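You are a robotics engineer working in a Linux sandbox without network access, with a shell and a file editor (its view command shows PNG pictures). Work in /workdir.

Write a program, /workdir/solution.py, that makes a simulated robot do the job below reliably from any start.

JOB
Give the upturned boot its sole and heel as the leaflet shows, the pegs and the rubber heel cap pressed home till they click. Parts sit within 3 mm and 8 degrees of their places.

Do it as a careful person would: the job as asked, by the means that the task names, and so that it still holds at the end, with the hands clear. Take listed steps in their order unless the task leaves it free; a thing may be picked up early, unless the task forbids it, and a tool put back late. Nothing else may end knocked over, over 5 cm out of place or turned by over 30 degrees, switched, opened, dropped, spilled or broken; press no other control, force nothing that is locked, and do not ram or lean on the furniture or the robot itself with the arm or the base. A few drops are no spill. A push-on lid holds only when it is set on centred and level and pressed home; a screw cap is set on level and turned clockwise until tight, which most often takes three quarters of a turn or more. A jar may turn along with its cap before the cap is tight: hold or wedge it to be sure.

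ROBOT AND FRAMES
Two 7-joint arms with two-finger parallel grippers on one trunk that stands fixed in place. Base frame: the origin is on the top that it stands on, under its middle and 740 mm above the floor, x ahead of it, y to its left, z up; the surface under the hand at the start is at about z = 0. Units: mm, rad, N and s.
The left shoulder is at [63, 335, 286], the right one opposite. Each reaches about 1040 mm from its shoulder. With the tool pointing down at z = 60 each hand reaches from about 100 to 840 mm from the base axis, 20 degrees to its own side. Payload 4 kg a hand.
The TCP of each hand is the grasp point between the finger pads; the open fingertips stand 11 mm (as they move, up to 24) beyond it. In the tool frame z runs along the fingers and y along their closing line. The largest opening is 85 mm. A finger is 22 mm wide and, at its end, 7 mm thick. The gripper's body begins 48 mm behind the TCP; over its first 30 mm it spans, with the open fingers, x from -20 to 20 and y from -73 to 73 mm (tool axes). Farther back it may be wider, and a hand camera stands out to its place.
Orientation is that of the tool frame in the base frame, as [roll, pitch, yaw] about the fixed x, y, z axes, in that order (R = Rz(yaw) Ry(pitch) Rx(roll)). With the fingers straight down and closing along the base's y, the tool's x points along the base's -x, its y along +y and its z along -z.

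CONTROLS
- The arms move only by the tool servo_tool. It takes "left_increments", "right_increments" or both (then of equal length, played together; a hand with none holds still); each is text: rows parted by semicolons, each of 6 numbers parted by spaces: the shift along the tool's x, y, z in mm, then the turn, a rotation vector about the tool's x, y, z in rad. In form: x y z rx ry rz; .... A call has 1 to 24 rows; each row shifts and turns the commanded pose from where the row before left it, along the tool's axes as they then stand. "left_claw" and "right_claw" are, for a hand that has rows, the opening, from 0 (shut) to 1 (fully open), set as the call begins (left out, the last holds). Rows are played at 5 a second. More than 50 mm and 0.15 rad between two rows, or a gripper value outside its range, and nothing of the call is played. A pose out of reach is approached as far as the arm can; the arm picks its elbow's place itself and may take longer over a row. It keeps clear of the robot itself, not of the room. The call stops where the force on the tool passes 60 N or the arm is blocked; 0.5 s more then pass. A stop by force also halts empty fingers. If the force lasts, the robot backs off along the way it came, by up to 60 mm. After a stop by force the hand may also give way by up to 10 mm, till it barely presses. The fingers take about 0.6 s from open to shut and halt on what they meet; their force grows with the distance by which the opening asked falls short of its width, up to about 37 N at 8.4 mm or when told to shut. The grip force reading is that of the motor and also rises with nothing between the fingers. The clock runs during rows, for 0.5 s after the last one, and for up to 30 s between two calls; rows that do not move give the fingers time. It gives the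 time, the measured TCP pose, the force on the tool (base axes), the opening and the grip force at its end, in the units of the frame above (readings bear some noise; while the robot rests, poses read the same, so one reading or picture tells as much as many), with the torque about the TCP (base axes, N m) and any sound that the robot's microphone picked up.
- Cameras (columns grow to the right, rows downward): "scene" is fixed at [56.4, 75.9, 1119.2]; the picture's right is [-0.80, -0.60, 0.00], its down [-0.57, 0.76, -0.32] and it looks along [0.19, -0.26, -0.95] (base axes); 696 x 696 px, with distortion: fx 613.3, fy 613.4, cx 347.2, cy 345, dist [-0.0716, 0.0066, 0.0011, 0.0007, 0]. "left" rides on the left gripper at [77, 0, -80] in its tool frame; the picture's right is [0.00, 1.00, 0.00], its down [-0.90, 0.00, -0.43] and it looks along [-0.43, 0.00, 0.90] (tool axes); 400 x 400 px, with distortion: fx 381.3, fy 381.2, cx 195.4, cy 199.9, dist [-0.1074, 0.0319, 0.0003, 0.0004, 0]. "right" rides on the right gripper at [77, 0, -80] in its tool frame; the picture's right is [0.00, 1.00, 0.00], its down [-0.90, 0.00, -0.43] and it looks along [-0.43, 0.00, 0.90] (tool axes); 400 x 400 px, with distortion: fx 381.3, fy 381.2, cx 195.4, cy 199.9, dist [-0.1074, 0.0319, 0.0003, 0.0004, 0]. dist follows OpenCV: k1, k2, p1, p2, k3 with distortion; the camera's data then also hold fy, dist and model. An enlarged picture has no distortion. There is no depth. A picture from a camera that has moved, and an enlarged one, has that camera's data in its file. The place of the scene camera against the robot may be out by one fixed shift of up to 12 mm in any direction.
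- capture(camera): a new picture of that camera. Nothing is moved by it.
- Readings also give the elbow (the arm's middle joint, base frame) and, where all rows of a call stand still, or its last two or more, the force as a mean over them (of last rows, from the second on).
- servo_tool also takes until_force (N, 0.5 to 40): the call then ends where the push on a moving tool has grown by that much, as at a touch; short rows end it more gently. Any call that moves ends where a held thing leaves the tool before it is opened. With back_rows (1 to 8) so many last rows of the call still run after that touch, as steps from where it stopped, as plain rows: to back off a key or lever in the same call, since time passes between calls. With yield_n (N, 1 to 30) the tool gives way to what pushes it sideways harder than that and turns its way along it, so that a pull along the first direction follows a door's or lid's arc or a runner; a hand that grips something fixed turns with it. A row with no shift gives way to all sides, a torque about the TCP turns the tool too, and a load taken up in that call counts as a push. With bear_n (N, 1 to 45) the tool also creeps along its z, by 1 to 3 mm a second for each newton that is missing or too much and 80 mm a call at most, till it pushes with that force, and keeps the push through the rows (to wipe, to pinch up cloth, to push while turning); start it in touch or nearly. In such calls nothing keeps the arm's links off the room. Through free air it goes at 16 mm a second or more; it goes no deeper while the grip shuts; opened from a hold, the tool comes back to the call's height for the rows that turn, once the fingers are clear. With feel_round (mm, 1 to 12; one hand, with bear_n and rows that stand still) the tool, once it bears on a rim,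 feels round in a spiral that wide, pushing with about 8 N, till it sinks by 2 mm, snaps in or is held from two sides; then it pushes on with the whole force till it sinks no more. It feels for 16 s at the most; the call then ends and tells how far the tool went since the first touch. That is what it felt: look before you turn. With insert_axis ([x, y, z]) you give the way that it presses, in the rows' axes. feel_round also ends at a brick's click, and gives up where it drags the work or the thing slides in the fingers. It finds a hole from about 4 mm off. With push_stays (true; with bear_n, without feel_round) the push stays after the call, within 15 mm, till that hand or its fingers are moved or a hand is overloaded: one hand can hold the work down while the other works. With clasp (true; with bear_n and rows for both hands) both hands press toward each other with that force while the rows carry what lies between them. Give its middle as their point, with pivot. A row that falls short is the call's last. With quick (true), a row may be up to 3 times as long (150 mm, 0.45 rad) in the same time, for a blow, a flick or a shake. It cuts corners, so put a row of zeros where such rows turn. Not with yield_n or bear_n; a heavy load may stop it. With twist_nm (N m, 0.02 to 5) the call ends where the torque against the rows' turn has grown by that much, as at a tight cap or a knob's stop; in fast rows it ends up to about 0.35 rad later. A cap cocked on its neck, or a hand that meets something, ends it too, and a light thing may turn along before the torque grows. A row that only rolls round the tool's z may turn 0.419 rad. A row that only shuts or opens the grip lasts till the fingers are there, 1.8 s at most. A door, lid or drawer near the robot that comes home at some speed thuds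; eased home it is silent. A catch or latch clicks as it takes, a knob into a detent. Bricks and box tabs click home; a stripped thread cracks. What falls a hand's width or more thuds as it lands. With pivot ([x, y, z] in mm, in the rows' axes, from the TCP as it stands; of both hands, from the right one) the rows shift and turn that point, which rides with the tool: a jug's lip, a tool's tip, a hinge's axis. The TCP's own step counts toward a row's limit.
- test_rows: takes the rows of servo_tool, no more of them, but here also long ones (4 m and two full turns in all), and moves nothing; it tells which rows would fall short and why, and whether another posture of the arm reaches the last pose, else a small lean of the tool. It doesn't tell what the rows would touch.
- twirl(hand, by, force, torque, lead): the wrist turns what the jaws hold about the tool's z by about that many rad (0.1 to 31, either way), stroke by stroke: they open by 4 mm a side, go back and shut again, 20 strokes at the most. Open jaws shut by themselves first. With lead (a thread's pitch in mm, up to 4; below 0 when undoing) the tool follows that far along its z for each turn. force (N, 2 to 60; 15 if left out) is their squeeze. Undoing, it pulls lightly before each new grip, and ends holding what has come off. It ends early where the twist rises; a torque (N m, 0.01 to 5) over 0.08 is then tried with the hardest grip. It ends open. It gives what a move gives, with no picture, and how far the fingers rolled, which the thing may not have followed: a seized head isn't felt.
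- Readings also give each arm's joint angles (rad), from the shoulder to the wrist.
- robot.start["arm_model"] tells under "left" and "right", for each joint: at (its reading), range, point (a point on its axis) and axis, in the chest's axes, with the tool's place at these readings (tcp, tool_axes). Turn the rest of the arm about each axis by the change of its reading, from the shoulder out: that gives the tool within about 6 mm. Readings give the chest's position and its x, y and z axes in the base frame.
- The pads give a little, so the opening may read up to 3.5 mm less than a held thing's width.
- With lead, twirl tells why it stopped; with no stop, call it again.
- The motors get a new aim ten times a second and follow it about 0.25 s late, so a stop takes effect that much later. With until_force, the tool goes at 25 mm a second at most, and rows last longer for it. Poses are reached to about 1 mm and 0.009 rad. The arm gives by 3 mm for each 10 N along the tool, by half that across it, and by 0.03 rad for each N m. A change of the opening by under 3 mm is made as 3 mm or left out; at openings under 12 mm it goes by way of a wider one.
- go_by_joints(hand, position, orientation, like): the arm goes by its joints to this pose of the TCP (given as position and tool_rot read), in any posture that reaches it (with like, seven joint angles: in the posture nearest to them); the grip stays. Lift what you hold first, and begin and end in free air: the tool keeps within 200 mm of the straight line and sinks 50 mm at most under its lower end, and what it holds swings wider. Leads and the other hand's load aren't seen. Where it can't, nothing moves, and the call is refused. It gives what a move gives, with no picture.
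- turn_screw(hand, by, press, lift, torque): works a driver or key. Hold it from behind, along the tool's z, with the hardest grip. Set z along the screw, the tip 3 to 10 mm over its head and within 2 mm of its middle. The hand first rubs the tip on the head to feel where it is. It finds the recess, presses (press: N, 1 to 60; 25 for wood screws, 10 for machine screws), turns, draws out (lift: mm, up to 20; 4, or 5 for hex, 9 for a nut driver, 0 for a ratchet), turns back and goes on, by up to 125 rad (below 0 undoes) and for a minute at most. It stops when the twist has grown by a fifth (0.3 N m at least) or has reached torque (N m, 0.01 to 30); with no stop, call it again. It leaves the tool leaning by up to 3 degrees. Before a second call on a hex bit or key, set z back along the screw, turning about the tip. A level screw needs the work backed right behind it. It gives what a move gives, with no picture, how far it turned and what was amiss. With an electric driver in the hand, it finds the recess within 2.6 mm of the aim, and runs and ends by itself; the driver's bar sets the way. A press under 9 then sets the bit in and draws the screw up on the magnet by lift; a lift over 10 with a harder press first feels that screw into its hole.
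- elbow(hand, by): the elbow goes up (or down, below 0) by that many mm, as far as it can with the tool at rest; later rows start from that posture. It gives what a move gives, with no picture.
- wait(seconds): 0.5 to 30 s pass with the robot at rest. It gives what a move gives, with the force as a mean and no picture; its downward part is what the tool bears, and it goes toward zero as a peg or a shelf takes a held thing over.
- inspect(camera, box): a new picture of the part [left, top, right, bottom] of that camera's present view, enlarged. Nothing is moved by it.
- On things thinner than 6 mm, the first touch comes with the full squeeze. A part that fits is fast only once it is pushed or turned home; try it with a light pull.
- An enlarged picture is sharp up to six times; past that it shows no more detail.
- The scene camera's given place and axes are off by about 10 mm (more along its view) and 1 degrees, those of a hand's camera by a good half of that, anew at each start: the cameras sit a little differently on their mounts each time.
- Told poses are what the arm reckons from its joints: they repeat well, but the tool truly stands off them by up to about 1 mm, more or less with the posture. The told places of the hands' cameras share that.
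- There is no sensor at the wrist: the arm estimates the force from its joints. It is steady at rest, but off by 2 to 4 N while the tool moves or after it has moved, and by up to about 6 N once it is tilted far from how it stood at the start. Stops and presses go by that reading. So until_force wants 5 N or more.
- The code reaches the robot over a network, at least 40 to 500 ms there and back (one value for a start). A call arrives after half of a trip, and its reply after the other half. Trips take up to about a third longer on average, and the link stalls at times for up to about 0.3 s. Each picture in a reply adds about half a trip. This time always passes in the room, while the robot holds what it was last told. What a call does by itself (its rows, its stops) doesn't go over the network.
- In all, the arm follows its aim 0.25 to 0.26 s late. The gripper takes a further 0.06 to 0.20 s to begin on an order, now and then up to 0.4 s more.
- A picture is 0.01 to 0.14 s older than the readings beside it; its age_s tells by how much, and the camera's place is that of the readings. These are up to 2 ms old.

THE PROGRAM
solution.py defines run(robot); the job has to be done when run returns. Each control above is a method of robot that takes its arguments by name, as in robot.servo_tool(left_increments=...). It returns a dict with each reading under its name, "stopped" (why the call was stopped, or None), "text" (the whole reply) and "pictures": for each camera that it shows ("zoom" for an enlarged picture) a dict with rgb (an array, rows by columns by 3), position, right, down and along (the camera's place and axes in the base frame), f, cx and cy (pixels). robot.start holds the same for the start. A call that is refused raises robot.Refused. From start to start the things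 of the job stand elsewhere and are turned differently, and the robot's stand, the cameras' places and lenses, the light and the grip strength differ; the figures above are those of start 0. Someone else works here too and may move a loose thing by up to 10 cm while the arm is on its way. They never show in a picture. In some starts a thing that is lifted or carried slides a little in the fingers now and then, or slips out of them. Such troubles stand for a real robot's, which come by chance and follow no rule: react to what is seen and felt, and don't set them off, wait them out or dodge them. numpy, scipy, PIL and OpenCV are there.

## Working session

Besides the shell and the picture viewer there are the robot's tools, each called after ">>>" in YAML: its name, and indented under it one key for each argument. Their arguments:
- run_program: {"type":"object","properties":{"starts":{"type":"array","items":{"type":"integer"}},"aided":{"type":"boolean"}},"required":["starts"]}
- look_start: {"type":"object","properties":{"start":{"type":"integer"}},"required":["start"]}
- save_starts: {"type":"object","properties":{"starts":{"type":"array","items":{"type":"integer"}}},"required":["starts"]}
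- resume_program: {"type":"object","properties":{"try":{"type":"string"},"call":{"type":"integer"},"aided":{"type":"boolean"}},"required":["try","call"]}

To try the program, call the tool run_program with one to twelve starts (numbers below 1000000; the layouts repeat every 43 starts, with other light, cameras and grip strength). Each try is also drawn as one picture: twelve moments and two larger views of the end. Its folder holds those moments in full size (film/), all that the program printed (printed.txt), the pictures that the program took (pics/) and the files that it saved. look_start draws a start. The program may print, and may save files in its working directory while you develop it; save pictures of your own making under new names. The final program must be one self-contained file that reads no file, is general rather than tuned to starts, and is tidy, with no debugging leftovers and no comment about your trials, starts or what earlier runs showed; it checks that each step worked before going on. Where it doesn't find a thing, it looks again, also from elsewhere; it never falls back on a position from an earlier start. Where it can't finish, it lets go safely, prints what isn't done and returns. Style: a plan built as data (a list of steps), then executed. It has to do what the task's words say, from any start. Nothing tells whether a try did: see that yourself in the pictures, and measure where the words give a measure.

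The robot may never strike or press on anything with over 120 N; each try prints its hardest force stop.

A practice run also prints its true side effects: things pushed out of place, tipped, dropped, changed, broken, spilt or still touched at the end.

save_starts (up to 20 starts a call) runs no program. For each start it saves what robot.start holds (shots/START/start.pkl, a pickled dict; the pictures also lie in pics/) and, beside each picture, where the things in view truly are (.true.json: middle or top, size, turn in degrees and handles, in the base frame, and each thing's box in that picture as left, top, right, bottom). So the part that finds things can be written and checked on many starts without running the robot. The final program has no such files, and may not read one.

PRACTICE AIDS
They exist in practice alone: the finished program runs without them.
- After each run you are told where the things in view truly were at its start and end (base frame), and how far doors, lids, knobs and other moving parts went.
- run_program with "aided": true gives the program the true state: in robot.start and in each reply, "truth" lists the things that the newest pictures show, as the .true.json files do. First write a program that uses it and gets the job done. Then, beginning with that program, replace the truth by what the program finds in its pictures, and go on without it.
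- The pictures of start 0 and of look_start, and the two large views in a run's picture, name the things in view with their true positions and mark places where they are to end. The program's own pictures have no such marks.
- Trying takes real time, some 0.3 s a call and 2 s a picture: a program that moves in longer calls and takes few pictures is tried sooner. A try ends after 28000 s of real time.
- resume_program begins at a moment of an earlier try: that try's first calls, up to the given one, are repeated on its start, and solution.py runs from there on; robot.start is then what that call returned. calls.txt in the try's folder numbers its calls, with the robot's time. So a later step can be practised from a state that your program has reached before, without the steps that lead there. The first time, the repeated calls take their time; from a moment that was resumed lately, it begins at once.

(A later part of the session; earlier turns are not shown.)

```bash
cd /workdir && cat dev/p0*.py dev/p1_geometry.py dev/p2_shapes.py dev/p3_vision.py
```

```text
"""Gives the upturned boot its pegs, shank, filler, soles, heel lifts and heel cap.

The hands' cameras find each part by its colour and outline and measure its pose by its edges. Each part is measured
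where it lies, again in the fingers, and once more on the boot. Lengths are in mm, poses are 4 x 4 matrices.
"""
from collections import namedtuple
from itertools import product

import cv2
import numpy as np
from scipy.interpolate import CubicSpline
from scipy.linalg import block_diag
from scipy.ndimage import gaussian_filter1d
from scipy.optimize import least_squares
from scipy.spatial.transform import Rotation


# ---------------------------------------------------------------------------------------------------------- geometry

UP = np.array([0.0, 0.0, 1.0])
DEGREE = np.pi / 180


def length(vectors):
    return np.linalg.norm(vectors, axis=-1)


def unit(vectors):
    return np.asarray(vectors, float) / np.maximum(length(vectors), 1e-9)[..., None]


def turn(vector):
    """The rotation matrix of a rotation vector."""
    return cv2.Rodrigues(np.asarray(vector, float))[0]


def pose(rotation=np.eye(3), position=(0, 0, 0)):
    matrix = np.eye(4)
    matrix[:3, :3], matrix[:3, 3] = rotation, position
    return matrix


def move(x=0.0, y=0.0, z=0.0, roll=0.0, pitch=0.0, yaw=0.0):
    return pose(turn([0, 0, yaw]) @ turn([0, pitch, 0]) @ turn([roll, 0, 0]), (x, y, z))


def nudge(step):
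    """The pose of a shift and a rotation vector."""
    return pose(turn(step[3:]), step[:3])


def inverse(frame):
    return pose(frame[:3, :3].T, -frame[:3, :3].T @ frame[:3, 3])


def apply(frame, points):
    return np.asarray(points, float) @ frame[:3, :3].T + frame[:3, 3]


def gap(start, end):
    """The shift and the rotation vector that lead from one pose to another, in the axes of the first."""
    between = inverse(start) @ end
    return np.r_[between[:3, 3], Rotation.from_matrix(between[:3, :3]).as_rotvec()]


def raised(frame, height):
    return move(z=height) @ frame


def heading(frame):
    return np.arctan2(frame[1, 0], frame[0, 0])


def downward(yaw=0.0, pitch=0.0):
    """A tool that points down with its camera's side toward yaw; a positive pitch swings the fingers to that side."""
    return move(yaw=yaw, roll=np.pi) @ move(pitch=pitch)


def box_distance(points, low, high):
    """Signed distance of points from a box."""
    beyond = np.maximum(np.subtract(low, points), np.subtract(points, high))
    return length(np.maximum(beyond, 0)) + np.minimum(beyond.max(-1), 0)


def rod_distance(points, start, end):
    """Distance of points from a straight piece of line."""
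    axis, offset = np.subtract(end, start), points - np.asarray(start, float)
    return length(offset - np.clip(offset @ axis / (axis @ axis), 0, 1)[..., None] * axis)


# ------------------------------------------------------------------------------------------------------------ shapes
# The boot's frame has its origin in the rear peg hole, x toward the toe and z up. Soles, lifts and the cap have theirs
# under their rear hole, the other parts under their middle.

INSOLE = [(-12.4, 0), (-11, -9.2), (-5.4, -16.1), (5, -20.6), (20, -23.7), (40, -25.7), (58, -26.9), (76, -28.5),
          (94, -29.8), (112, -30.1), (130.1, -28.5), (146.4, -24.3), (158.6, -18.2), (167, -10.7), (171, -0.1),
          (170.6, 10.2), (165.5, 19.4), (155.9, 25.4), (141.9, 29.8), (126, 31.5), (110, 31.4), (93.9, 29.5),
          (77.9, 26.9), (66, 25.1), (56, 24.5), (40, 24.6), (20, 23.5), (5, 20.7), (-5.4, 16.1), (-11, 9.2)]
HOLES = [(22, -12), (22, 12), (0, 0)]
HEEL_MIDDLE = np.mean(HOLES, axis=0)
BREAST = 36.0           # where the flat front of the heel lies
SEAT_HEIGHT = 142.6     # of the boot's heel seat above the table
RAMP = np.arctan2(9.42, 54.7)
PEG_LENGTH, PEG_RADIUS, PEG_CHAMFER, PEG_DEPTH = 34.5, 3.0, 1.2, 8.0
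PEG_TOP = PEG_LENGTH - PEG_DEPTH

# A colour as log(red / green), log(blue / green) and log(green), each less that of the table, and their tolerances.
Colour = namedtuple("Colour", "red blue light hue_spread light_spread", defaults=(0.06, 0.35))


def arch(x):
    """Height of the insole along the boot."""
    return np.interp(x, [39.3, 94, 141, 241], [0, 9.42, 9.42, -4.2])


def resample(loop, spacing):
    """Evenly spaced points along a closed polygon."""
    loop = np.vstack([loop, loop[:1]])
    run = np.r_[0, np.cumsum(length(np.diff(loop, axis=0)))]
    spots = np.linspace(0, run[-1], int(run[-1] / spacing), endpoint=False)
    return np.c_[np.interp(spots, run, loop[:, 0]), np.interp(spots, run, loop[:, 1])]


def sole_outline(margin):
    knots = np.array(INSOLE + INSOLE[:1])
    run = np.r_[0, np.cumsum(length(np.diff(knots, axis=0)))]
    curve, spots = CubicSpline(run, knots, bc_type="periodic"), np.arange(0, run[-1], 0.5)
    return curve(spots) + margin * unit(curve(spots, 1))[:, ::-1] * [1, -1]


def heel_outline(margin):
    outline = sole_outline(margin)
    return outline[outline[:, 0] <= BREAST + 0.25]


def rounded_box(x, y, size_x, size_y, radius):
    angles = (np.arange(64) + 0.5) * np.pi / 32
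    ring = np.c_[np.cos(angles), np.sin(angles)]
    return (x, y) + np.sign(ring) * (size_x / 2 - radius, size_y / 2 - radius) + radius * ring


def peg_holes(radius):
    return [rounded_box(x, y, 2 * radius, 2 * radius, radius) for x, y in HOLES]


class Plate:
    """A flat or arched part, given by the outlines in its upper face (all anticlockwise)."""

    def __init__(self, outline, thickness, colour, holes=(), pockets=(), arched=False, top=None):
        self.outline, self.holes, self.thickness, self.colour = outline, holes, thickness, colour
        self.top = thickness if top is None else top
        self.arched = arched
        self.size = np.ptp(outline[:, 0])
        self.middle = self.on_top((outline.min(0) + outline.max(0))[None] / 2)[0]
        loops = [(outline, 1, 1.2 + self.size / 80)] + [(loop, -1, 1.3) for loop in holes]
        edges = []
        for loop, side, spacing in loops + [(loop, -1, 4.0) for loop in pockets]:
            fine = self.on_top(resample(loop, spacing / 4))
            tangents = unit(np.roll(fine, -1, axis=0) - np.roll(fine, 1, axis=0))
            edges.append(np.c_[fine, tangents, side * np.cross(tangents, UP), np.full(len(fine), side > 0)][::4])
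        edges = np.vstack(edges)
        self.points, self.tangents, self.outward = edges[:, :3], edges[:, 3:6], edges[:, 6:9]
        self.walls = edges[:, 9] * thickness
        self.inner = (self.points - 2.0 * self.outward)[self.walls > 0]

    def on_top(self, places):
        return np.c_[places, self.top + self.arched * arch(places[:, 0])]

    def edges(self, eye):
        """Points on the edges seen from the eye, their tangents, outward directions and the walls under them."""
        return self.points, self.tangents, self.outward, self.walls


class Peg:
    """A chamfered dowel along z."""

    size, colour, arched = PEG_LENGTH, Colour(0.42, -0.2, -0.05, 0.12, 0.5), False
    middle = PEG_LENGTH / 2 * UP
    inner = np.outer(np.arange(2, PEG_LENGTH - 1), UP)

    def edges(self, eye):
        """The silhouette from the eye: two straight sides and the two rounded ends."""
        view = unit(self.middle - eye)
        side = unit(np.cross(view, UP))
        along = np.cross(side, view)
        heights = np.outer(np.linspace(2, PEG_LENGTH - 2, 26), UP)
        points = [heights + PEG_RADIUS * side, heights - PEG_RADIUS * side]
        outward = [np.tile(side, (26, 1)), np.tile(-side, (26, 1))]
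        angles = np.linspace(25, 155, 9) * DEGREE
        for end, sign in ((0, -1), (PEG_LENGTH, 1)):
            normals = np.outer(np.cos(angles), side) + sign * np.outer(np.sin(angles), along)
            spokes = unit(normals * [1, 1, 0])
            face = end * UP + (PEG_RADIUS - PEG_CHAMFER) * spokes
            shoulder = (end - sign * PEG_CHAMFER) * UP + PEG_RADIUS * spokes
            points.append(np.where(np.sum((face - shoulder) * normals, axis=1, keepdims=True) > 0, face, shoulder))
            outward.append(normals)
        points, outward = np.vstack(points), np.vstack(outward)
        tangents = np.cross(view, outward)
        tangents[:52] = UP
        return points, tangents, outward, np.zeros(len(points))


BOOT = Plate(sole_outline(0), 7.0, Colour(0.33, -0.175, 0.27), peg_holes(3.25), arched=True, top=0,
             pockets=[rounded_box(66.5, 0, 52, 14, 3.2), rounded_box(118, 3.5, 44, 42, 8.2)])
PEG_BLOCK = Plate(rounded_box(0, 0, 140, 40, 0.5), 16.0, Colour(0.125, 0.155, 0.03, 0.05))
PEG = Peg()
SHANK = Plate(rounded_box(0, 0, 50, 12, 3.1), 1.5, Colour(0.17, 0.12, 0.45, 0.035, 0.4))
CORK = Plate(rounded_box(0, 0, 42, 40, 8.3), 4.0, Colour(0.48, -0.33, 0.03, 0.08))
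MIDSOLE = Plate(sole_outline(1.5), 4.0, Colour(0.48, -0.32, 0.1, 0.07), peg_holes(3.5), arched=True)
OUTSOLE = Plate(sole_outline(1.5), 4.5, Colour(0.25, 0.115, -0.68), peg_holes(3.5), arched=True)
BROWN_LIFT = Plate(heel_outline(0.5), 4.4, Colour(0.55, -0.085, -0.5, 0.08), peg_holes(3.55))
CREAM_LIFT = Plate(heel_outline(-0.33), 4.4, Colour(0.26, -0.085, 0.46), peg_holes(3.55))
RED_LIFT = Plate(heel_outline(-1.1), 4.4, Colour(0.92, 0.01, -0.66, 0.14), peg_holes(3.55))
CAP = Plate(heel_outline(-1.63), 6.6, Colour(0.245, 0.115, -0.65))


# ------------------------------------------------------------------------------------------------------------ vision

# A measured pose, its covariance (shift and turn about the shape's middle) and the share of its edges that were found.
Fit = namedtuple("Fit", "pose doubt support")
Hint = namedtuple("Hint", "score pose")


def fingertip(width):
    """How far the fingertips stand beyond the TCP at an opening."""
    return np.sqrt(57.15 ** 2 - (width / 2 - 5.3) ** 2) - 32.5


def camera_pose(data):
    axes = np.c_[data["right"], data["down"], data["along"]]
    return pose(Rotation.from_matrix(axes).as_matrix(), data["position"])


def shades(rgb):
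    """log(red / green), log(blue / green) and log(green) of colours."""
    logs = np.log(np.maximum(rgb, 0) + 4)
    return np.stack([logs[..., 0] - logs[..., 1], logs[..., 2] - logs[..., 1], logs[..., 1]], axis=-1)


class Lens:
    """What is learned about one camera: the error of its mount and the hue in which it shows the table."""

    def __init__(self):
        self.error = np.eye(4)
        self.hues = np.empty((0, 2))
        self.table_hue = np.array([-0.2, -0.1])

    def learn_hue(self, picture):
        hues = picture.shades[::6, ::6, :2].reshape(-1, 2)
        self.hues = np.vstack([self.hues, hues[(hues[:, 0] < -0.06) & (hues[:, 1] < 0.04)]])
        if len(self.hues) > 400:
            greenness = -self.hues.sum(1)
            self.table_hue = np.median(self.hues[greenness >= np.percentile(greenness, 70)], axis=0)
            for _ in range(4):
                self.table_hue = self.hues[length(self.hues - self.table_hue) < 0.06].mean(0)


class Picture:
    """One picture with its camera's geometry. tool and width place the fingers; balls stand for arms in the view."""

    def __init__(self, data, lens, tool=None, width=None, balls=np.empty((0, 4))):
        self.lens, self.tool, self.width = lens, tool, width
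        self.told = camera_pose(data)
        self.focal = np.array([data["f"], data.get("fy", data["f"])])
        self.centre = np.array([data["cx"], data["cy"]]) - 0.5
        self.distortion = np.array(data.get("dist", np.zeros(5)))
        self.rgb = cv2.GaussianBlur(np.float32(data["rgb"]), (0, 0), 0.6)
        self.shades = shades(cv2.GaussianBlur(self.rgb, (0, 0), 0.8))
        grid = np.stack(np.meshgrid(*[np.linspace(0, len(self.rgb) - 1, 80)] * 2), axis=-1)
        rays, offsets = self.rays(grid), balls[:, :3] - self.camera[:3, 3]
        hidden = self.behind_fingers(self.camera[:3, 3] + 300 * rays)
        hidden |= np.any(rays @ offsets.T > np.sqrt(np.maximum(length(offsets) ** 2 - balls[:, 3] ** 2, 0)), axis=1)
        self.clear = cv2.resize(np.float32(~hidden).reshape(80, 80), self.rgb.shape[1::-1])

    @property
    def camera(self):
        return self.told @ self.lens.error

    def project(self, points):
        """Pixels of points; those far off the view come out as -1."""
        local = apply(inverse(self.camera), points)
        depth = np.maximum(local[..., 2], 1e-3)
        x, y = local[..., 0] / depth, local[..., 1] / depth
        (k1, k2, p1, p2, _), r = self.distortion, x * x + y * y
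        gain = 1 + k1 * r + k2 * r * r
        flat = np.stack([x * gain + 2 * p1 * x * y + p2 * (r + 2 * x * x),
                         y * gain + 2 * p2 * x * y + p1 * (r + 2 * y * y)], axis=-1)
        return np.where((r < 1.2)[..., None], flat * self.focal + self.centre, -1).astype(np.float32)

    def behind_fingers(self, points):
        hidden = np.zeros(points.shape[:-1], bool)
        if self.tool is not None:
            eye = apply(inverse(self.tool), self.camera[:3, 3])
            rays = apply(inverse(self.tool), points) - eye + 1e-6
            half, tip = self.width / 2, fingertip(self.width)
            for side, (deep, low) in product((1, -1), ((9, tip + 0.7), (16, tip - 5), (30, tip - 32))):
                corners = np.array([[-12, side * (half - 0.3), -60], [12, side * (half + deep), low]]) - eye
                first, second = corners[0] / rays, corners[1] / rays
                enter, leave = np.minimum(first, second).max(-1), np.maximum(first, second).min(-1)
                hidden |= (enter < leave) & (enter < 1)
        return hidden

    def sample(self, image, points):
        """The values of an image of this picture at a grid of points, and which of the points are in the frame."""
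        pixels = self.project(points)
        inside = np.all((pixels >= 0) & (pixels <= np.array(image.shape[1::-1]) - 1), axis=-1)
        values = cv2.remap(image, pixels.reshape(len(points), -1, 2), None, cv2.INTER_LINEAR)
        return values.reshape(points.shape[:-1] + image.shape[2:]), inside

    def table(self):
        """Which pixels show the table."""
        return (length(self.shades[..., :2] - self.lens.table_hue) < 0.06) & (self.clear > 0.9)

    def likeness(self, colour):
        """How well each pixel matches a colour, from 0 to 1."""
        misfit = (length(self.shades[..., :2] - self.lens.table_hue - colour[:2]) / colour.hue_spread) ** 2
        table = self.table()
        if table.mean() > 0.04:
            light = self.shades[..., 2] - np.median(self.shades[..., 2][table])
            misfit += ((light - colour.light) / colour.light_spread) ** 2
        glare = (self.rgb.min(-1) > 225) & (colour.light > 0.35)
        return np.float32(np.maximum(1 / (1 + (misfit / 2) ** 2), 0.8 * glare) * self.clear)

    def rays(self, pixels):
        matrix = np.array([[self.focal[0], 0, self.centre[0]], [0, self.focal[1], self.centre[1]], [0, 0, 1]])
        flat = cv2.undistortPoints(np.float64(pixels).reshape(-1, 1, 2), matrix, self.distortion).reshape(-1, 2)
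        return unit(np.c_[flat, np.ones(len(flat))]) @ self.camera[:3, :3].T

    def ground(self, mask, height=0.0):
        """Where the rays of the marked pixels meet a level plane; those that run nearly level are left out."""
        rays, eye = self.rays(np.argwhere(mask)[:, ::-1]) if mask.any() else np.empty((0, 3)), self.camera[:3, 3]
        rays = rays[rays[:, 2] < -0.3]
        return eye + rays * ((height - eye[2]) / rays[:, 2:])

    def trace(self, shape, frame, reach, keep):
        """Looks across each edge of a posed shape for where the shape's own colour ends.

        Gives the edge points and their directions across the view, how far out the edge was found, how far out the
        foot of its wall would show, how distinct it is, and the size of a pixel.
        """
        eye = apply(inverse(frame), self.camera[:3, 3])
        points, tangents, outward, walls = shape.edges(eye)
        across = unit(np.cross(tangents, points - eye))
        across *= np.sign(np.sum(across * outward, axis=1))[:, None]
        foot = np.maximum(-walls * across[:, 2], 0)
        pixel = length(shape.middle - eye) / self.focal[0]
        step = max(pixel / 2, reach / 16)
        offsets = np.arange(-reach - 7 * step, reach + foot.max() + 7 * step, step)
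        lines = points[:, None] + offsets[:, None] * across[:, None]
        strips = lines[:, :, None] + np.linspace(-1, 1, 5)[:, None] * max(pixel, 0.6) * tangents[:, None, None]
        colours, inside = self.sample(self.rgb, apply(frame, strips))
        profile = colours.mean(2)

        def in_view(spots):
            return ~self.behind_fingers(apply(frame, spots)) & keep(spots)

        own, shown = self.sample(self.rgb, apply(frame, shape.inner)[:, None])
        shown = shown[:, 0] & in_view(shape.inner)
        seen = inside.all((1, 2)) & in_view(points) & in_view(points + (0.4 + pixel) * across) & (shown.sum() > 3)
        if not seen.any():
            return np.empty((0, 10))
        change = np.log(profile + 10) - np.log(np.median(own[shown, 0], axis=0) + 10)
        light = change.mean(-1, keepdims=True)
        change = (change - light) / 0.11 + light / 0.6
        rise = length(gaussian_filter1d(change, 2.0, axis=1, order=1, mode="nearest"))
        rise = rise / np.hypot(1, rise / 0.25) / (1 + np.sum(np.roll(change, 5, axis=1) ** 2, axis=-1))
        astray = offsets - np.clip(offsets, 0, foot[:, None])
        peak = (rise * np.exp(-(astray / (reach + step)) ** 2))[:, 5:-7].argmax(1) + 5
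        rows = np.arange(len(points))
        distinct = np.clip(rise[rows, peak] / 0.04, 0, 1)
        slope = length(gaussian_filter1d(profile, 2.0, axis=1, order=1, mode="nearest"))
        for _ in range(4):
            peak = peak - 1 + slope[rows[:, None], peak[:, None] + [-1, 0, 1]].argmax(1)
        before, top, after = slope[rows[:, None], peak[:, None] + [-1, 0, 1]].T
        found = offsets[peak] + step * np.clip((after - before) / np.maximum(4 * top - 2 * (before + after), 1e-6), -1, 1)
        return np.c_[points, across, found, foot, distinct, np.full(len(points), pixel)][seen]


def everywhere(points):
    return np.ones(points.shape[:-1], bool)


def doubt(x, y, z, roll, pitch, yaw):
    return np.diag(np.square([x, y, z, roll, pitch, yaw]))


def doubt_at(frame, spread):
    """A covariance of shift and turn as it shows in another frame of the same rigid body."""
    rotation, position = frame[:3, :3].T, frame[:3, 3]
    change = np.block([[rotation, rotation @ np.cross(position, np.eye(3))], [np.zeros((3, 3)), rotation]])
    return change @ spread @ change.T


def fit(shape, pictures, guess, guess_doubt, reach=4.0, keep=everywhere):
    """The pose near a guess that lays a shape's edges on those in some pictures. keep picks the points that can show.

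    The last picture counts as exact. The others may be shifted against it by what an arm errs, and the shape may show
    a little fatter or thinner than it is. The support is that of the picture which agrees least.
    """
    about, frame, earlier = move(*shape.middle), guess, pictures[:-1]
    slack = [0.12] + [0.4 if picture.lens is pictures[-1].lens else 1.5 for picture in earlier for _ in range(3)]
    prior = block_diag(np.linalg.inv(guess_doubt), np.diag(1 / np.square(slack)))
    step = np.zeros(len(prior))
    for round_ in range(9):
        span = max(reach * 0.68 ** round_, max(slack) + 0.4)
        traces = [picture.trace(shape, frame, span, keep) for picture in pictures]
        if min(map(len, traces)) < 10:
            return Fit(guess, guess_doubt, 0.0)
        edges, source = np.vstack(traces), np.repeat(np.arange(len(traces)), [len(trace) for trace in traces])
        points, across, (found, foot, distinct, pixel) = edges[:, :3], edges[:, 3:6], edges[:, 6:].T
        slopes = np.column_stack([across, np.cross(points - shape.middle, across), np.ones(len(edges))]
                                 + [across * (source == index)[:, None] for index in range(len(earlier))])
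        noise = 0.08 + 0.25 * pixel
        trust = np.minimum(1, 30 / np.bincount(source)[source]) * distinct / noise ** 2
        drift = np.r_[gap(guess @ about, frame @ about), np.zeros(len(slack))]
        step[:6] = 0
        for scale in span * np.array([0.8, 0.5, 0.3, 0.3]):
            miss = found - slopes @ step
            miss -= np.clip(miss, 0, foot) if round_ < 2 else foot * (miss > foot / 2)
            weights = trust / (1 + (miss / np.maximum(scale, 1.5 * noise)) ** 2) ** 2
            firmness = slopes.T @ (weights[:, None] * slopes) + prior
            step += np.linalg.solve(firmness, slopes.T @ (weights * miss) - prior @ (drift + step))
        frame = frame @ about @ nudge(step[:6]) @ inverse(about)
    agrees = (np.abs(miss) < 3 * noise) & (distinct > 0.5)
    return Fit(frame, np.linalg.inv(firmness)[:6, :6], np.min(np.bincount(source, agrees) / np.bincount(source)))


def spot(shape, picture, height, near=None, radius=0.0, count=3):
    """The best places for a level shape whose top is at a height, by colour: anywhere in the picture, or near a point."""
    cell = max(0.8, shape.size / 100)
    margin = shape.size / 2 + 12
    likeness = picture.likeness(shape.colour)
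    if near is None:
        extent = picture.ground(cv2.blur(likeness, (3, 3)) > 0.5, height)[:, :2]
        if len(extent) < 8:
            return []
        low, high = np.maximum(extent.min(0), -700) - margin, np.minimum(extent.max(0), 850) + margin
    else:
        low, high = near[:2] - radius - margin, near[:2] + radius + margin
    if np.any(high - low < 2 * margin):
        return []
    x, y = np.meshgrid(np.arange(low[0], high[0] + cell, cell), np.arange(low[1], high[1] + cell, cell))
    plane = np.stack([x, y, np.full_like(x, height)], axis=-1)
    view, inside = picture.sample(likeness, plane)
    view *= inside
    half = int(margin / cell)
    best, best_yaw = -1.0, 0.0
    for yaw in np.arange(0, 360, 6) * DEGREE:
        score = cv2.matchTemplate(view, stencil(shape, yaw, cell, half), cv2.TM_CCORR)
        best, best_yaw = np.maximum(score, best), np.where(score > best, yaw, best_yaw)
    hints = []
    for _ in range(count):
        _, score, _, (column, row) = cv2.minMaxLoc(best)
        place = move(*plane[row + half, column + half], yaw=best_yaw[row, column]) @ move(*-shape.middle)
        hints.append(Hint(score, place))
        cv2.circle(best, (column, row), int(0.5 * shape.size / cell), -1, -1)
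    return [hint for hint in hints if hint.score > 0.15]


def stencil(shape, yaw, cell, half):
    """Weights that add up the likeness inside a turned shape and take off that around it and in its holes."""
    def filled(loops):
        mask = np.zeros((2 * half + 1, 2 * half + 1), np.uint8)
        for loop in loops:
            corners = (loop - shape.middle[:2]) @ turn(yaw * UP)[:2, :2].T / cell + half
            cv2.fillPoly(mask, [np.int32(np.round(corners * 16))], 1, shift=4)
        return mask > 0

    body, holes = filled([shape.outline]), filled(shape.holes)
    outside = cv2.distanceTransform(np.uint8(~body), cv2.DIST_L2, 3) * cell
    ring, body = (outside > 2) & (outside < 9), body & ~holes
    return np.float32(body / body.sum() - 1.6 * ring / ring.sum() - 0.12 * holes / max(holes.sum(), 1))cat: 'dev/p0*.py': No such file or directory
```

```bash
cd /workdir && cat dev/p4_motion.py dev/p5_job.py
```

```text
# -------------------------------------------------------------------------------------------------------------- room

CLUTTER = 42.0          # nothing loose on the table stands higher
LEAFLET_WIDTH, LEAFLET_DEPTH, LEAFLET_HEIGHT = 420.0, 193.0, 265.0
PAPER = Colour(0.23, 0.08, 0.7, 0.09, 0.3)


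class Room:
    """The obstacles: the robot's own stand, the boot, the leaflet, and walls wherever no table top has been seen."""

    def __init__(self, shoulders):
        self.shoulders = shoulders
        self.boot = self.leaflet = self.walls = None
        self.pegs = []
        self.table = np.array([shoulder[:2] + offset for shoulder in shoulders for offset in ([90, 90], [0, 110])] * 9)
        self.paper_edge = np.empty((0, 2))

    def note(self, picture):
        """Takes in where a picture shows bare table, and where white paper borders on it."""
        table = np.uint8(picture.table())
        if table.mean() > 0.04:
            sparse = np.zeros(table.shape, bool)
            sparse[::5, ::5] = True
            bare = cv2.erode(table, np.ones((5, 5))) > 0
            border = (cv2.dilate(np.uint8(bare), np.ones((15, 15))) > 0) & (picture.likeness(PAPER) > 0.5)
            self.table = np.vstack([self.table, picture.ground(bare & sparse)[:, :2]])
            self.paper_edge = np.vstack([self.paper_edge, picture.ground(border)[:, :2]])
        if self.boot is not None:
            ahead = heading(self.boot) + np.pi / 2
            angles = ahead + np.arange(-20, 115, 5) * DEGREE
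            normals = np.c_[np.cos(angles), np.sin(angles)]
            self.leaflet = self.find_leaflet(ahead) or self.leaflet
            offsets = np.sort(self.table @ normals.T, axis=0)[-8]
            if self.leaflet is not None:
                frame, right, left = self.leaflet
                back = apply(frame, (LEAFLET_DEPTH - 20, (right + left) / 2, 0))
                offsets = np.maximum(offsets, normals @ back[:2])
            self.walls = normals, offsets

    def find_leaflet(self, ahead):
        """The frame of the leaflet's lower edge, which is the first long white edge behind the boot, and its ends."""
        lines = []
        for yaw in ahead + np.arange(-25, 26) * DEGREE:
            frame = move(*self.boot[:2, 3], yaw=yaw)
            depth, side = ((self.paper_edge - frame[:2, 3]) @ frame[:2, :2]).T
            cells = np.histogram2d(depth, side, [np.arange(100, 480, 4), np.arange(-700, 500, 10)])[0] > 0
            runs = (cells[1:] | cells[:-1]).sum(1)
            lines += [(104 + 4 * index, run, frame) for index, run in enumerate(runs) if run >= 13]
        if not lines:
            return None
        nearest = min(line[0] for line in lines)
        depth, _, frame = max((line for line in lines if line[0] < nearest + 110), key=lambda line: line[1])
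        frame = frame @ move(x=depth)
        depth, side = ((self.paper_edge - frame[:2, 3]) @ frame[:2, :2]).T
        first, middle, last = np.percentile(side[np.abs(depth) < 5], [3, 50, 97])
        depth, side = ((self.table - frame[:2, 3]) @ frame[:2, :2]).T
        beside = side[(depth > 25) & (depth < 70)]
        right = max(beside[beside < middle].max(initial=-np.inf), min(last - LEAFLET_WIDTH, first) - 10)
        left = min(beside[beside > middle].min(initial=np.inf), max(first + LEAFLET_WIDTH, last) + 10)
        return frame, right, left

    def boot_distance(self, points):
        if self.boot is None:
            return points[:, 2] - 200
        local = apply(inverse(self.boot), points)
        distances = [box_distance(local, (-25, -55, -150), (144, 55, -131)),
                     box_distance(local, (-17, -32, -150), (80, 32, -1)),
                     box_distance(local, (60, -34, -45), (174, 35, 4))]
        distances += [rod_distance(local, (*hole, 0), (*hole, PEG_TOP - 2)) - PEG_RADIUS for hole in self.pegs]
        return np.min(distances, axis=0)

    def leaflet_distance(self, points):
        if self.leaflet is None:
            return points[:, 2] - LEAFLET_HEIGHT - 10
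        frame, right, left = self.leaflet
        x, y, z = apply(inverse(frame), points).T
        face = (z * LEAFLET_DEPTH - x * LEAFLET_HEIGHT) / np.hypot(LEAFLET_DEPTH, LEAFLET_HEIGHT)
        return np.max([face, z - LEAFLET_HEIGHT, right - y, y - left], axis=0) - 10

    def body_distance(self, points):
        """How far points are from the boot and from the robot's own stand."""
        distances = [rod_distance(points, (0, 0, 0), (0, 0, 70)) - 55,
                     box_distance(points, (-120, -42, 80), (62, 42, 135)),
                     rod_distance(points, (0, 0, 100), (-60, 0, 1100)) - 40]
        distances += [rod_distance(points, shoulder * [1, 1, 0], shoulder) - 56 for shoulder in self.shoulders]
        return np.min(distances + [self.boot_distance(points)] * (self.boot is not None), axis=0)

    def distance(self, points):
        """How far points are from the nearest obstacle."""
        distances = [self.body_distance(points), self.boot_distance(points), self.leaflet_distance(points)]
        if self.walls is not None:
            normals, offsets = self.walls
            distances.append((offsets - points[:, :2] @ normals.T).min(1))
        return np.min(distances, axis=0)


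# -------------------------------------------------------------------------------------------------------------- arms

FULL_OPENING = 85.0
CRUISE = 270.0          # height of the TCP on longer ways


class Trouble(Exception):
    """Something did not go as meant; the step in hand has to start over."""


class Linkage:
    """The joints of one arm."""

    def __init__(self, model, chest):
        self.zero, (self.low, self.high) = np.array(model["at"]), np.array(model["range"]).T
        self.points, self.axes = np.array(model["point"]) + chest, unit(model["axis"])
        self.tool = pose(Rotation.from_matrix(np.transpose(model["tool_axes"])).as_matrix(), model["tcp"] + chest)
        self.shoulder = np.r_[self.points[0, :2], self.points[1, 2]]

    def forward(self, angles):
        """The tool's pose, and a point on and the axis of each joint."""
        rotation, shift = np.eye(3), np.zeros(3)
        points, axes = np.empty((7, 3)), np.empty((7, 3))
        for i in range(7):
            points[i], axes[i] = rotation @ self.points[i] + shift, rotation @ self.axes[i]
            rotation = turn(axes[i] * (angles[i] - self.zero[i])) @ rotation
            shift = points[i] - rotation @ self.points[i]
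        return pose(rotation, shift) @ self.tool, points, axes

    def solve(self, target):
        """Joint angles that reach a pose with the elbow up and some room left in every joint, or None."""
        wrist = target[:3, 3] - 360 * target[:3, 2] - self.shoulder
        angles = np.array([np.sign(self.axes[0, 2]) * np.arctan2(wrist[1], wrist[0]), 0.6, 0, 1.7, 0, 0.84, 0])
        tool, _, axes = self.forward(angles)
        angles[6] = np.arctan2(np.cross(tool[:3, 0], target[:3, 0]) @ axes[6], tool[:3, 0] @ target[:3, 0])
        spare = np.array([0.1, 0.1, 0.1, 0.06, 0.1, 0.08, 0.2])
        low, high, pull = self.low + spare, self.high - spare, np.array([0, 0, 1e-3, 0, 3e-4, 0, 0])
        for _ in range(40):
            angles = np.clip(angles, low, high)
            tool, points, axes = self.forward(angles)
            error = np.r_[(target[:3, 3] - tool[:3, 3]) / 300, cv2.Rodrigues(target[:3, :3] @ tool[:3, :3].T)[0][:, 0]]
            slopes = np.c_[np.cross(axes, tool[:3, 3] - points) / 300, axes].T
            stiffness, drive = slopes.T @ slopes + np.diag(pull + 2e-4), slopes.T @ error - pull * angles
            step = np.linalg.solve(stiffness, drive)
            free = ~((angles <= low) & (step < 0) | (angles >= high) & (step > 0))
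            step[:] = 0
            step[free] = np.linalg.solve(stiffness[np.ix_(free, free)], drive[free])
            if np.abs(step).max() < 1e-3:
                break
            angles = angles + step * min(1, 0.4 / np.abs(step).max())
        return np.clip(angles, low, high) if length(error) < 0.006 else None


def hand_balls(width):
    """Balls (x, y, z, radius) that fill a hand at an opening; the first PAD_BALLS are the ends of its pads."""
    half, tip = width / 2, fingertip(width)
    balls = [(x, side * (half + 4), tip - 4, 4) for x in (-7, 0, 7) for side in (1, -1)]
    for side in (1, -1):
        balls += [(x, side * (half + 7), tip - back, 7) for x in (-5, 5) for back in (13, 24)]
        balls += [(0, side * (half + 13), tip - 40, 17), (0, side * (32 + half / 2), -62, 21)]
    balls += [(0, 0, -72, 26), (0, 0, -105, 45), (0, 0, -150, 45), (0, 0, -205, 48), (0, 0, -260, 48)]
    return np.array(balls + [(80, 0, -92, 30), (45, 0, -110, 30), (55, 0, -190, 35)], float)


PAD_BALLS = 6
NO_BALLS = np.empty((0, 4))


def placed(frame, balls):
    return np.c_[apply(frame, balls[:, :3]), balls[:, 3]]


class Arm:
    """One arm with its hand and camera."""

    def __init__(self, robot, name):
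        self.robot, self.name, self.lens = robot, name, Lens()
        self.linkage = Linkage(robot.start["arm_model"][name], np.array(robot.start["chest position"]))
        self.room = self.other = None
        self.read(robot.start)
        self.aim = self.tool
        self.clicked = False            # whether something was heard to snap in, and not to pop out again
        self.load = NO_BALLS            # balls that fill what the hand carries
        self.first_view = Picture(robot.start["pictures"][name], self.lens, self.tool, self.width)
        self.told_mount = inverse(self.tool) @ self.first_view.told

    def read(self, reply):
        def reading(key):
            return np.array(reply[f"{self.name}_{key}"])

        self.tool = pose(Rotation.from_euler("xyz", reading("tool_rot")).as_matrix(), reading("position"))
        self.angles, self.width, self.force = reading("joint angles"), float(reading("width")), reading("ft_force")

    @property
    def mount(self):
        return self.told_mount @ self.lens.error

    def balls(self, angles, width, tool=None, loaded=True):
        """Balls that fill the hand, its load and the arm."""
        reckoned, joints, _ = self.linkage.forward(angles)
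        links = np.vstack([np.linspace(joints[1], joints[3], 8)[3:], np.linspace(joints[3], joints[5], 7)[1:],
                           [(2 * joints[5] + joints[6]) / 3]])
        hand = placed(reckoned if tool is None else tool, np.vstack([hand_balls(width), self.load[:len(self.load) * loaded]]))
        return np.vstack([hand, np.c_[links, np.full(len(links), 56)]])

    def clearance(self, balls, floor=CLUTTER, alone=False):
        """The gap between balls and the room, a level floor or, unless alone, the other arm."""
        gaps = np.minimum(self.room.distance(balls[:, :3]), balls[:, 2] - floor)
        if not alone:
            other = self.other.balls(self.other.angles, self.other.width)
            gaps = np.minimum(gaps, (length(balls[:, None, :3] - other[:, :3]) - other[:, 3] - 20).min(1))
        return np.min(gaps - balls[:, 3])

    def posture(self, target, margin=12):
        """Joint angles for a pose in free air, or None."""
        angles = self.linkage.solve(target)
        return angles if angles is not None and self.clearance(self.balls(angles, self.width)) > margin else None

    def way_clear(self, start, end):
        steps = int(np.abs(end - start)[:6].sum() / 0.06 + abs(end - start)[6] / 0.2) + 3
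        gaps = [self.clearance(self.balls(angles, self.width)) for angles in np.linspace(start, end, steps)]
        return min(gaps) > min(12, gaps[0] - 2, gaps[-1] - 2)

    def route(self, target):
        """Poses, with their joint angles, by which the arm gets to a target without touching anything, or None."""
        def above(frame, height):
            return raised(frame, max(height - frame[2, 3], 0))

        def detours():
            yield []
            for height in (CRUISE, CRUISE + 110):
                up, over = above(self.aim, height), above(target, height)
                yield from ([up], [over], [up, over])
            for distance, yaw in product((330, 430), np.array([0, -40, 40, -80, 80, -120, 120]) * DEGREE):
                middle = move(*self.linkage.shoulder[:2], CRUISE + 110, yaw=yaw) @ move(distance) @ downward()
                yield from ([middle], [above(self.aim, CRUISE), middle, above(target, CRUISE)])

        goal = self.linkage.solve(target)
        for poses in detours() if goal is not None else ():
            postures = [self.angles] + [self.posture(frame, 5) for frame in poses] + [goal]
            if all(angles is not None for angles in postures):
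                legs = list(zip(postures, postures[1:]))
                if all(abs(end[0] - start[0]) < 1.7 and self.way_clear(start, end) for start, end in legs):
                    return list(zip(poses + [target], postures[1:]))
        return None

    def call(self, control, **arguments):
        try:
            reply = getattr(self.robot, control)(**arguments)
        except self.robot.Refused as refusal:
            raise Trouble(f"the {self.name} arm refused a move: {refusal}") from None
        self.read(reply)
        heard = str(reply.get("heard"))
        self.clicked = "snap" in heard or self.clicked and "pop" not in heard
        return reply

    def travel(self, target):
        """Goes to a pose by the joints, round the obstacles."""
        route = self.route(target)
        if route is None:
            raise Trouble(f"the {self.name} arm has no free way")
        for frame, angles in route:
            orientation = Rotation.from_matrix(frame[:3, :3]).as_euler("xyz").tolist()
            reply = self.call("go_by_joints", hand=self.name, position=frame[:3, 3].tolist(), orientation=orientation,
                              like=angles.tolist())
            self.aim = self.tool if reply["stopped"] else frame
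            if reply["stopped"]:
                raise Trouble(f"the {self.name} arm was stopped on its way: {reply['stopped']}")

    def line(self, target, step=15.0, opening=None, rest=0, **options):
        """Moves the tool straight to a pose, then rests for some rows. Gives the reply."""
        start, way = self.aim, gap(self.aim, target)
        count = int(np.ceil(max(min(length(way[:3]) / step, 24 - rest), length(way[3:]) / 0.1) - 1e-6))
        rows = [np.r_[turn(way[3:] * i / count).T @ way[:3], way[3:]] / count for i in range(count)]
        rows += [np.zeros(6)] * max(rest, not rows)
        options[f"{self.name}_increments"] = ";".join(" ".join(f"{value:.5f}" for value in row) for row in rows)
        if opening is not None:
            options[f"{self.name}_claw"] = min(opening / FULL_OPENING, 1.0)
        reply = self.call("servo_tool", **options)
        if not reply["stopped"]:
            self.aim = target
        elif "now lies on" in reply["stopped"] and count:
            self.aim = start @ nudge(way * (gap(start, self.tool)[:3] @ way[:3]) / (way[:3] @ way[:3]))
        else:
            self.aim = self.tool
        return reply

    def glide(self, target, step=15.0, **options):
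        """A straight move that must meet nothing."""
        reply = self.line(target, step, **options)
        if reply["stopped"] or length(gap(self.tool, target)[:3]) > 4:
            raise Trouble(f"the {self.name} hand did not get where it was sent: {reply['stopped']}")

    def open(self, width):
        return self.line(self.aim, opening=width, rest=4)

    def look(self, points=None):
        """A picture by the hand's camera: the whole view, or enlarged round some points."""
        balls = self.other.balls(self.other.angles, self.other.width)
        if points is not None:
            edge = len(self.first_view.rgb)
            pixels = self.first_view.project(apply(self.first_view.tool @ inverse(self.tool), points))
            pixels = np.clip(pixels[pixels[:, 0] != -1], 0, edge)
            side = int(max(np.ptp(pixels, axis=0).max() + 16, edge / 6)) if len(pixels) else edge
            if side < 0.85 * edge:
                corner = np.clip((pixels.min(0) + pixels.max(0) - side) / 2, 0, edge - side).astype(int)
                reply = self.robot.inspect(camera=self.name, box=np.r_[corner, corner + side].tolist())
                return Picture(reply["pictures"]["zoom"], self.lens, self.tool, self.width, balls)
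        reply = self.robot.capture(camera=self.name)
        return Picture(reply["pictures"][self.name], self.lens, self.tool, self.width, balls)

    def viewpoint(self, point, distance, yaw, pitch):
        """The tool's pose from which the camera looks at a point."""
        rotation = downward(yaw, pitch)[:3, :3]
        return pose(rotation, point - rotation @ apply(self.mount, distance * UP))

    def sees(self, tool, point):
        eye = (tool @ self.mount)[:3, 3]
        return self.room.distance(np.linspace(point, eye, 20)[3:]).min() > -5

    def view(self, point, distance, pitches=(20, 0, 40, -20, 55)):
        """Takes the camera to the handiest place from which it has a point in view. Tells whether there is one."""
        choices = []
        for (rank, pitch), yaw in product(enumerate(pitches), heading(self.aim) + np.arange(12) * np.pi / 6):
            tool = self.viewpoint(point, distance, yaw, pitch * DEGREE)
            angles = self.posture(tool) if self.sees(tool, point) else None
            if angles is not None:
                choices.append((np.abs(angles - self.angles).max() + 0.3 * abs(angles[6]) + 1.5 * rank, tool))
        for _, tool in sorted(choices, key=lambda choice: choice[0])[:6]:
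            if self.route(tool):
                self.travel(tool)
                return True
        return False


# --------------------------------------------------------------------------------------------------------- workbench

SURVEY = [("left", move(400, 130, 470) @ downward(0, 10 * DEGREE)),
          ("right", move(310, -280, 470) @ downward(0, 20 * DEGREE)),
          ("left", move(330, 230, 470) @ downward(-90 * DEGREE, 12 * DEGREE)),
          ("right", move(330, -120, 470) @ downward(0, 10 * DEGREE))]
# Yaw against the arm's own direction, pitch and distance of the views by which a camera is trued on the boot.
TRUING_VIEWS = [(0, 25, 300), (0, -5, 190), (-75, 15, 200), (-75, 45, 250), (0, 50, 220), (75, 25, 200),
                (40, 0, 240), (-130, 25, 220), (130, 25, 220), (-40, 30, 210)]
TABLE_GRID = np.array(list(product(np.arange(-240.0, 640, 80), np.arange(-680.0, 700, 80), [10.0])))
VIEW_DOUBT = doubt(0.3, 0.3, 0.3, 0.002, 0.002, 0.002)      # between two poses of an arm


class Bench:
    """The two arms and what they know of the table."""

    def __init__(self, robot):
        self.robot = robot
        self.left, self.right = Arm(robot, "left"), Arm(robot, "right")
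        self.arms = {"left": self.left, "right": self.right}
        self.room = Room([self.left.linkage.shoulder, self.right.linkage.shoulder])
        for arm, other in ((self.left, self.right), (self.right, self.left)):
            arm.room, arm.other = self.room, other
        self.boots = {}         # the boot's pose as each arm measures it
        self.overviews = []
        self.unseen = TABLE_GRID
        self.active = self.right

    def take_in(self, picture):
        """Learns the boot's place and the room's bounds from a wide picture, and keeps it for finding parts."""
        picture.lens.learn_hue(picture)
        self.overviews.append(picture)
        if self.room.boot is None:
            for hint in spot(BOOT, picture, SEAT_HEIGHT + 5, count=1):
                found = fit(BOOT, [picture], hint.pose, doubt(10, 10, 10, 0.01, 0.01, 0.1), 6)
                if hint.score > 0.55 and found.support > 0.7:
                    self.room.boot = found.pose
        self.room.note(picture)
        clear, inside = picture.sample(cv2.erode(picture.clear, np.ones((25, 25)), borderValue=0), TABLE_GRID[:, None])
        rays = np.linspace(TABLE_GRID, picture.camera[:3, 3], 16)[1:]
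        unhidden = self.room.body_distance(rays.reshape(-1, 3)).reshape(15, -1).min(0) > 0
        seen = TABLE_GRID[(clear[:, 0] > 0.9) & inside[:, 0] & unhidden]
        self.unseen = self.unseen[length(self.unseen[:, None] - seen).min(1, initial=99) > 1]
        return picture

    def explore(self, near):
        """Looks at the nearest stretch of table that has not been seen lately. Tells whether there was one."""
        places = self.unseen[self.room.distance(self.unseen) > -25]
        if len(places):
            nearest = places[np.argmin(length(places - near))]
            arm = self.view(places[length(places - nearest) < 170].mean(0), 380) or self.view(nearest, 300)
            self.unseen = self.unseen[length(self.unseen - nearest) > (1 if arm else 90)]
            if arm:
                self.take_in(arm.look())
        return len(places) > 0

    def survey(self):
        """Looks over the table from high up until the boot and the leaflet are known."""
        for arm in self.arms.values():
            arm.lens.learn_hue(arm.first_view)
        for index, (name, tool) in enumerate(SURVEY):
            arm = self.arms[name]
            if index < 3 or self.room.leaflet is None:
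                if arm.route(tool) is None:
                    self.make_way(arm, tool[:3, 3])
                arm.travel(tool)
                self.take_in(arm.look())
        for arm in self.arms.values():
            self.room.note(arm.first_view)
        if self.room.leaflet is None:
            raise Trouble("the boot or the leaflet was not found")

    def make_way(self, arm, *places):
        """Parks the other arm well away from the places where an arm is going to work."""
        self.active, idle = arm, arm.other

        def distance(angles):
            balls = idle.balls(angles, idle.width)
            rods = [(place * [1, 1, 0], place * [1, 1, 0] + 700 * UP) for place in places]
            rods += [(top, arm.linkage.shoulder + 400 * UP) for _, top in rods]
            return min(np.min(rod_distance(balls[:, :3], *rod) - balls[:, 3]) for rod in rods)

        choices = [(min(distance(idle.angles), 260), None)]
        for yaw, (reach, height, pitch) in product(np.arange(-120, 121, 15), ((270, 330, 0), (380, 660, 40))):
            tool = move(*idle.linkage.shoulder[:2], height, yaw=yaw * DEGREE) @ move(reach) @ downward(0, pitch * DEGREE)
            angles = idle.posture(tool, 25) if choices[0][0] < 240 else None
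            if angles is not None:
                choices.append((min(distance(angles), 260) - 12 * np.abs(angles - idle.angles).max() - 10, tool))
        for _, tool in sorted(choices, key=lambda choice: -choice[0]):
            if tool is None:
                return
            if idle.route(tool):
                return idle.travel(tool)

    def view(self, point, distance, arms=None):
        """Brings a camera to look at a point. Gives its arm, or None."""
        def effort(arm):
            return abs(length(point[:2] - arm.linkage.shoulder[:2]) - 350) + 120 * (arm is not self.active)

        for arm in sorted(arms or self.arms.values(), key=effort):
            self.make_way(arm, point)
            if arm.view(point, distance):
                return arm
        return None

    def true_camera(self, arm):
        """Measures the boot from several sides, which tells both its pose and how the camera sits on the hand."""
        boot, sightings = self.room.boot, []
        self.make_way(arm, boot[:3, 3], apply(boot, 2 * BOOT.middle))
        outward = boot[:2, 3] - arm.linkage.shoulder[:2]
        for yaw, pitch, distance in TRUING_VIEWS:
            middle = apply(boot, BOOT.middle)
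            tool = arm.viewpoint(middle, distance, np.arctan2(*outward[::-1]) + yaw * DEGREE, pitch * DEGREE)
            if len(sightings) == 6 or arm.posture(tool) is None or arm.route(tool) is None:
                continue
            arm.travel(tool)
            picture = arm.look()
            hints = spot(BOOT, picture, middle[2], middle, 30, count=1)
            guess = hints[0].pose if hints and len(sightings) < 3 else boot
            found = fit(BOOT, [picture], guess, doubt(10, 10, 10, 0.03, 0.03, 0.05), 6)
            if found.support > 0.75:
                sightings.append((picture.told, inverse(picture.camera) @ found.pose, found.doubt + VIEW_DOUBT))
                boot, arm.lens.error = reconcile(sightings, boot)
        if len(sightings) < 4:
            raise Trouble(f"the {arm.name} camera could not be trued on the boot")
        self.room.boot = self.boots[arm.name] = boot


def reconcile(sightings, boot):
    """The pose of the level boot and the error of the camera's mount that agree best with sightings of the boot."""
    about = move(*BOOT.middle)

    def unpack(values):
        return move(*values[:3], yaw=values[3]), nudge(values[4:])

    def misfits(values):
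        frame, error = unpack(values)
        parts = [np.linalg.solve(np.linalg.cholesky(spread), gap(told @ error @ seen @ about, frame @ about))
                 for told, seen, spread in sightings]
        return np.concatenate(parts + [values[4:] / np.repeat([6, 0.01], 3), [(values[2] - SEAT_HEIGHT) / 0.7]])

    start = np.r_[boot[:3, 3], heading(boot), np.zeros(6)]
    return unpack(least_squares(misfits, start, x_scale=[1, 1, 1, 0.01] + [1] * 3 + [0.01] * 3).x)
```

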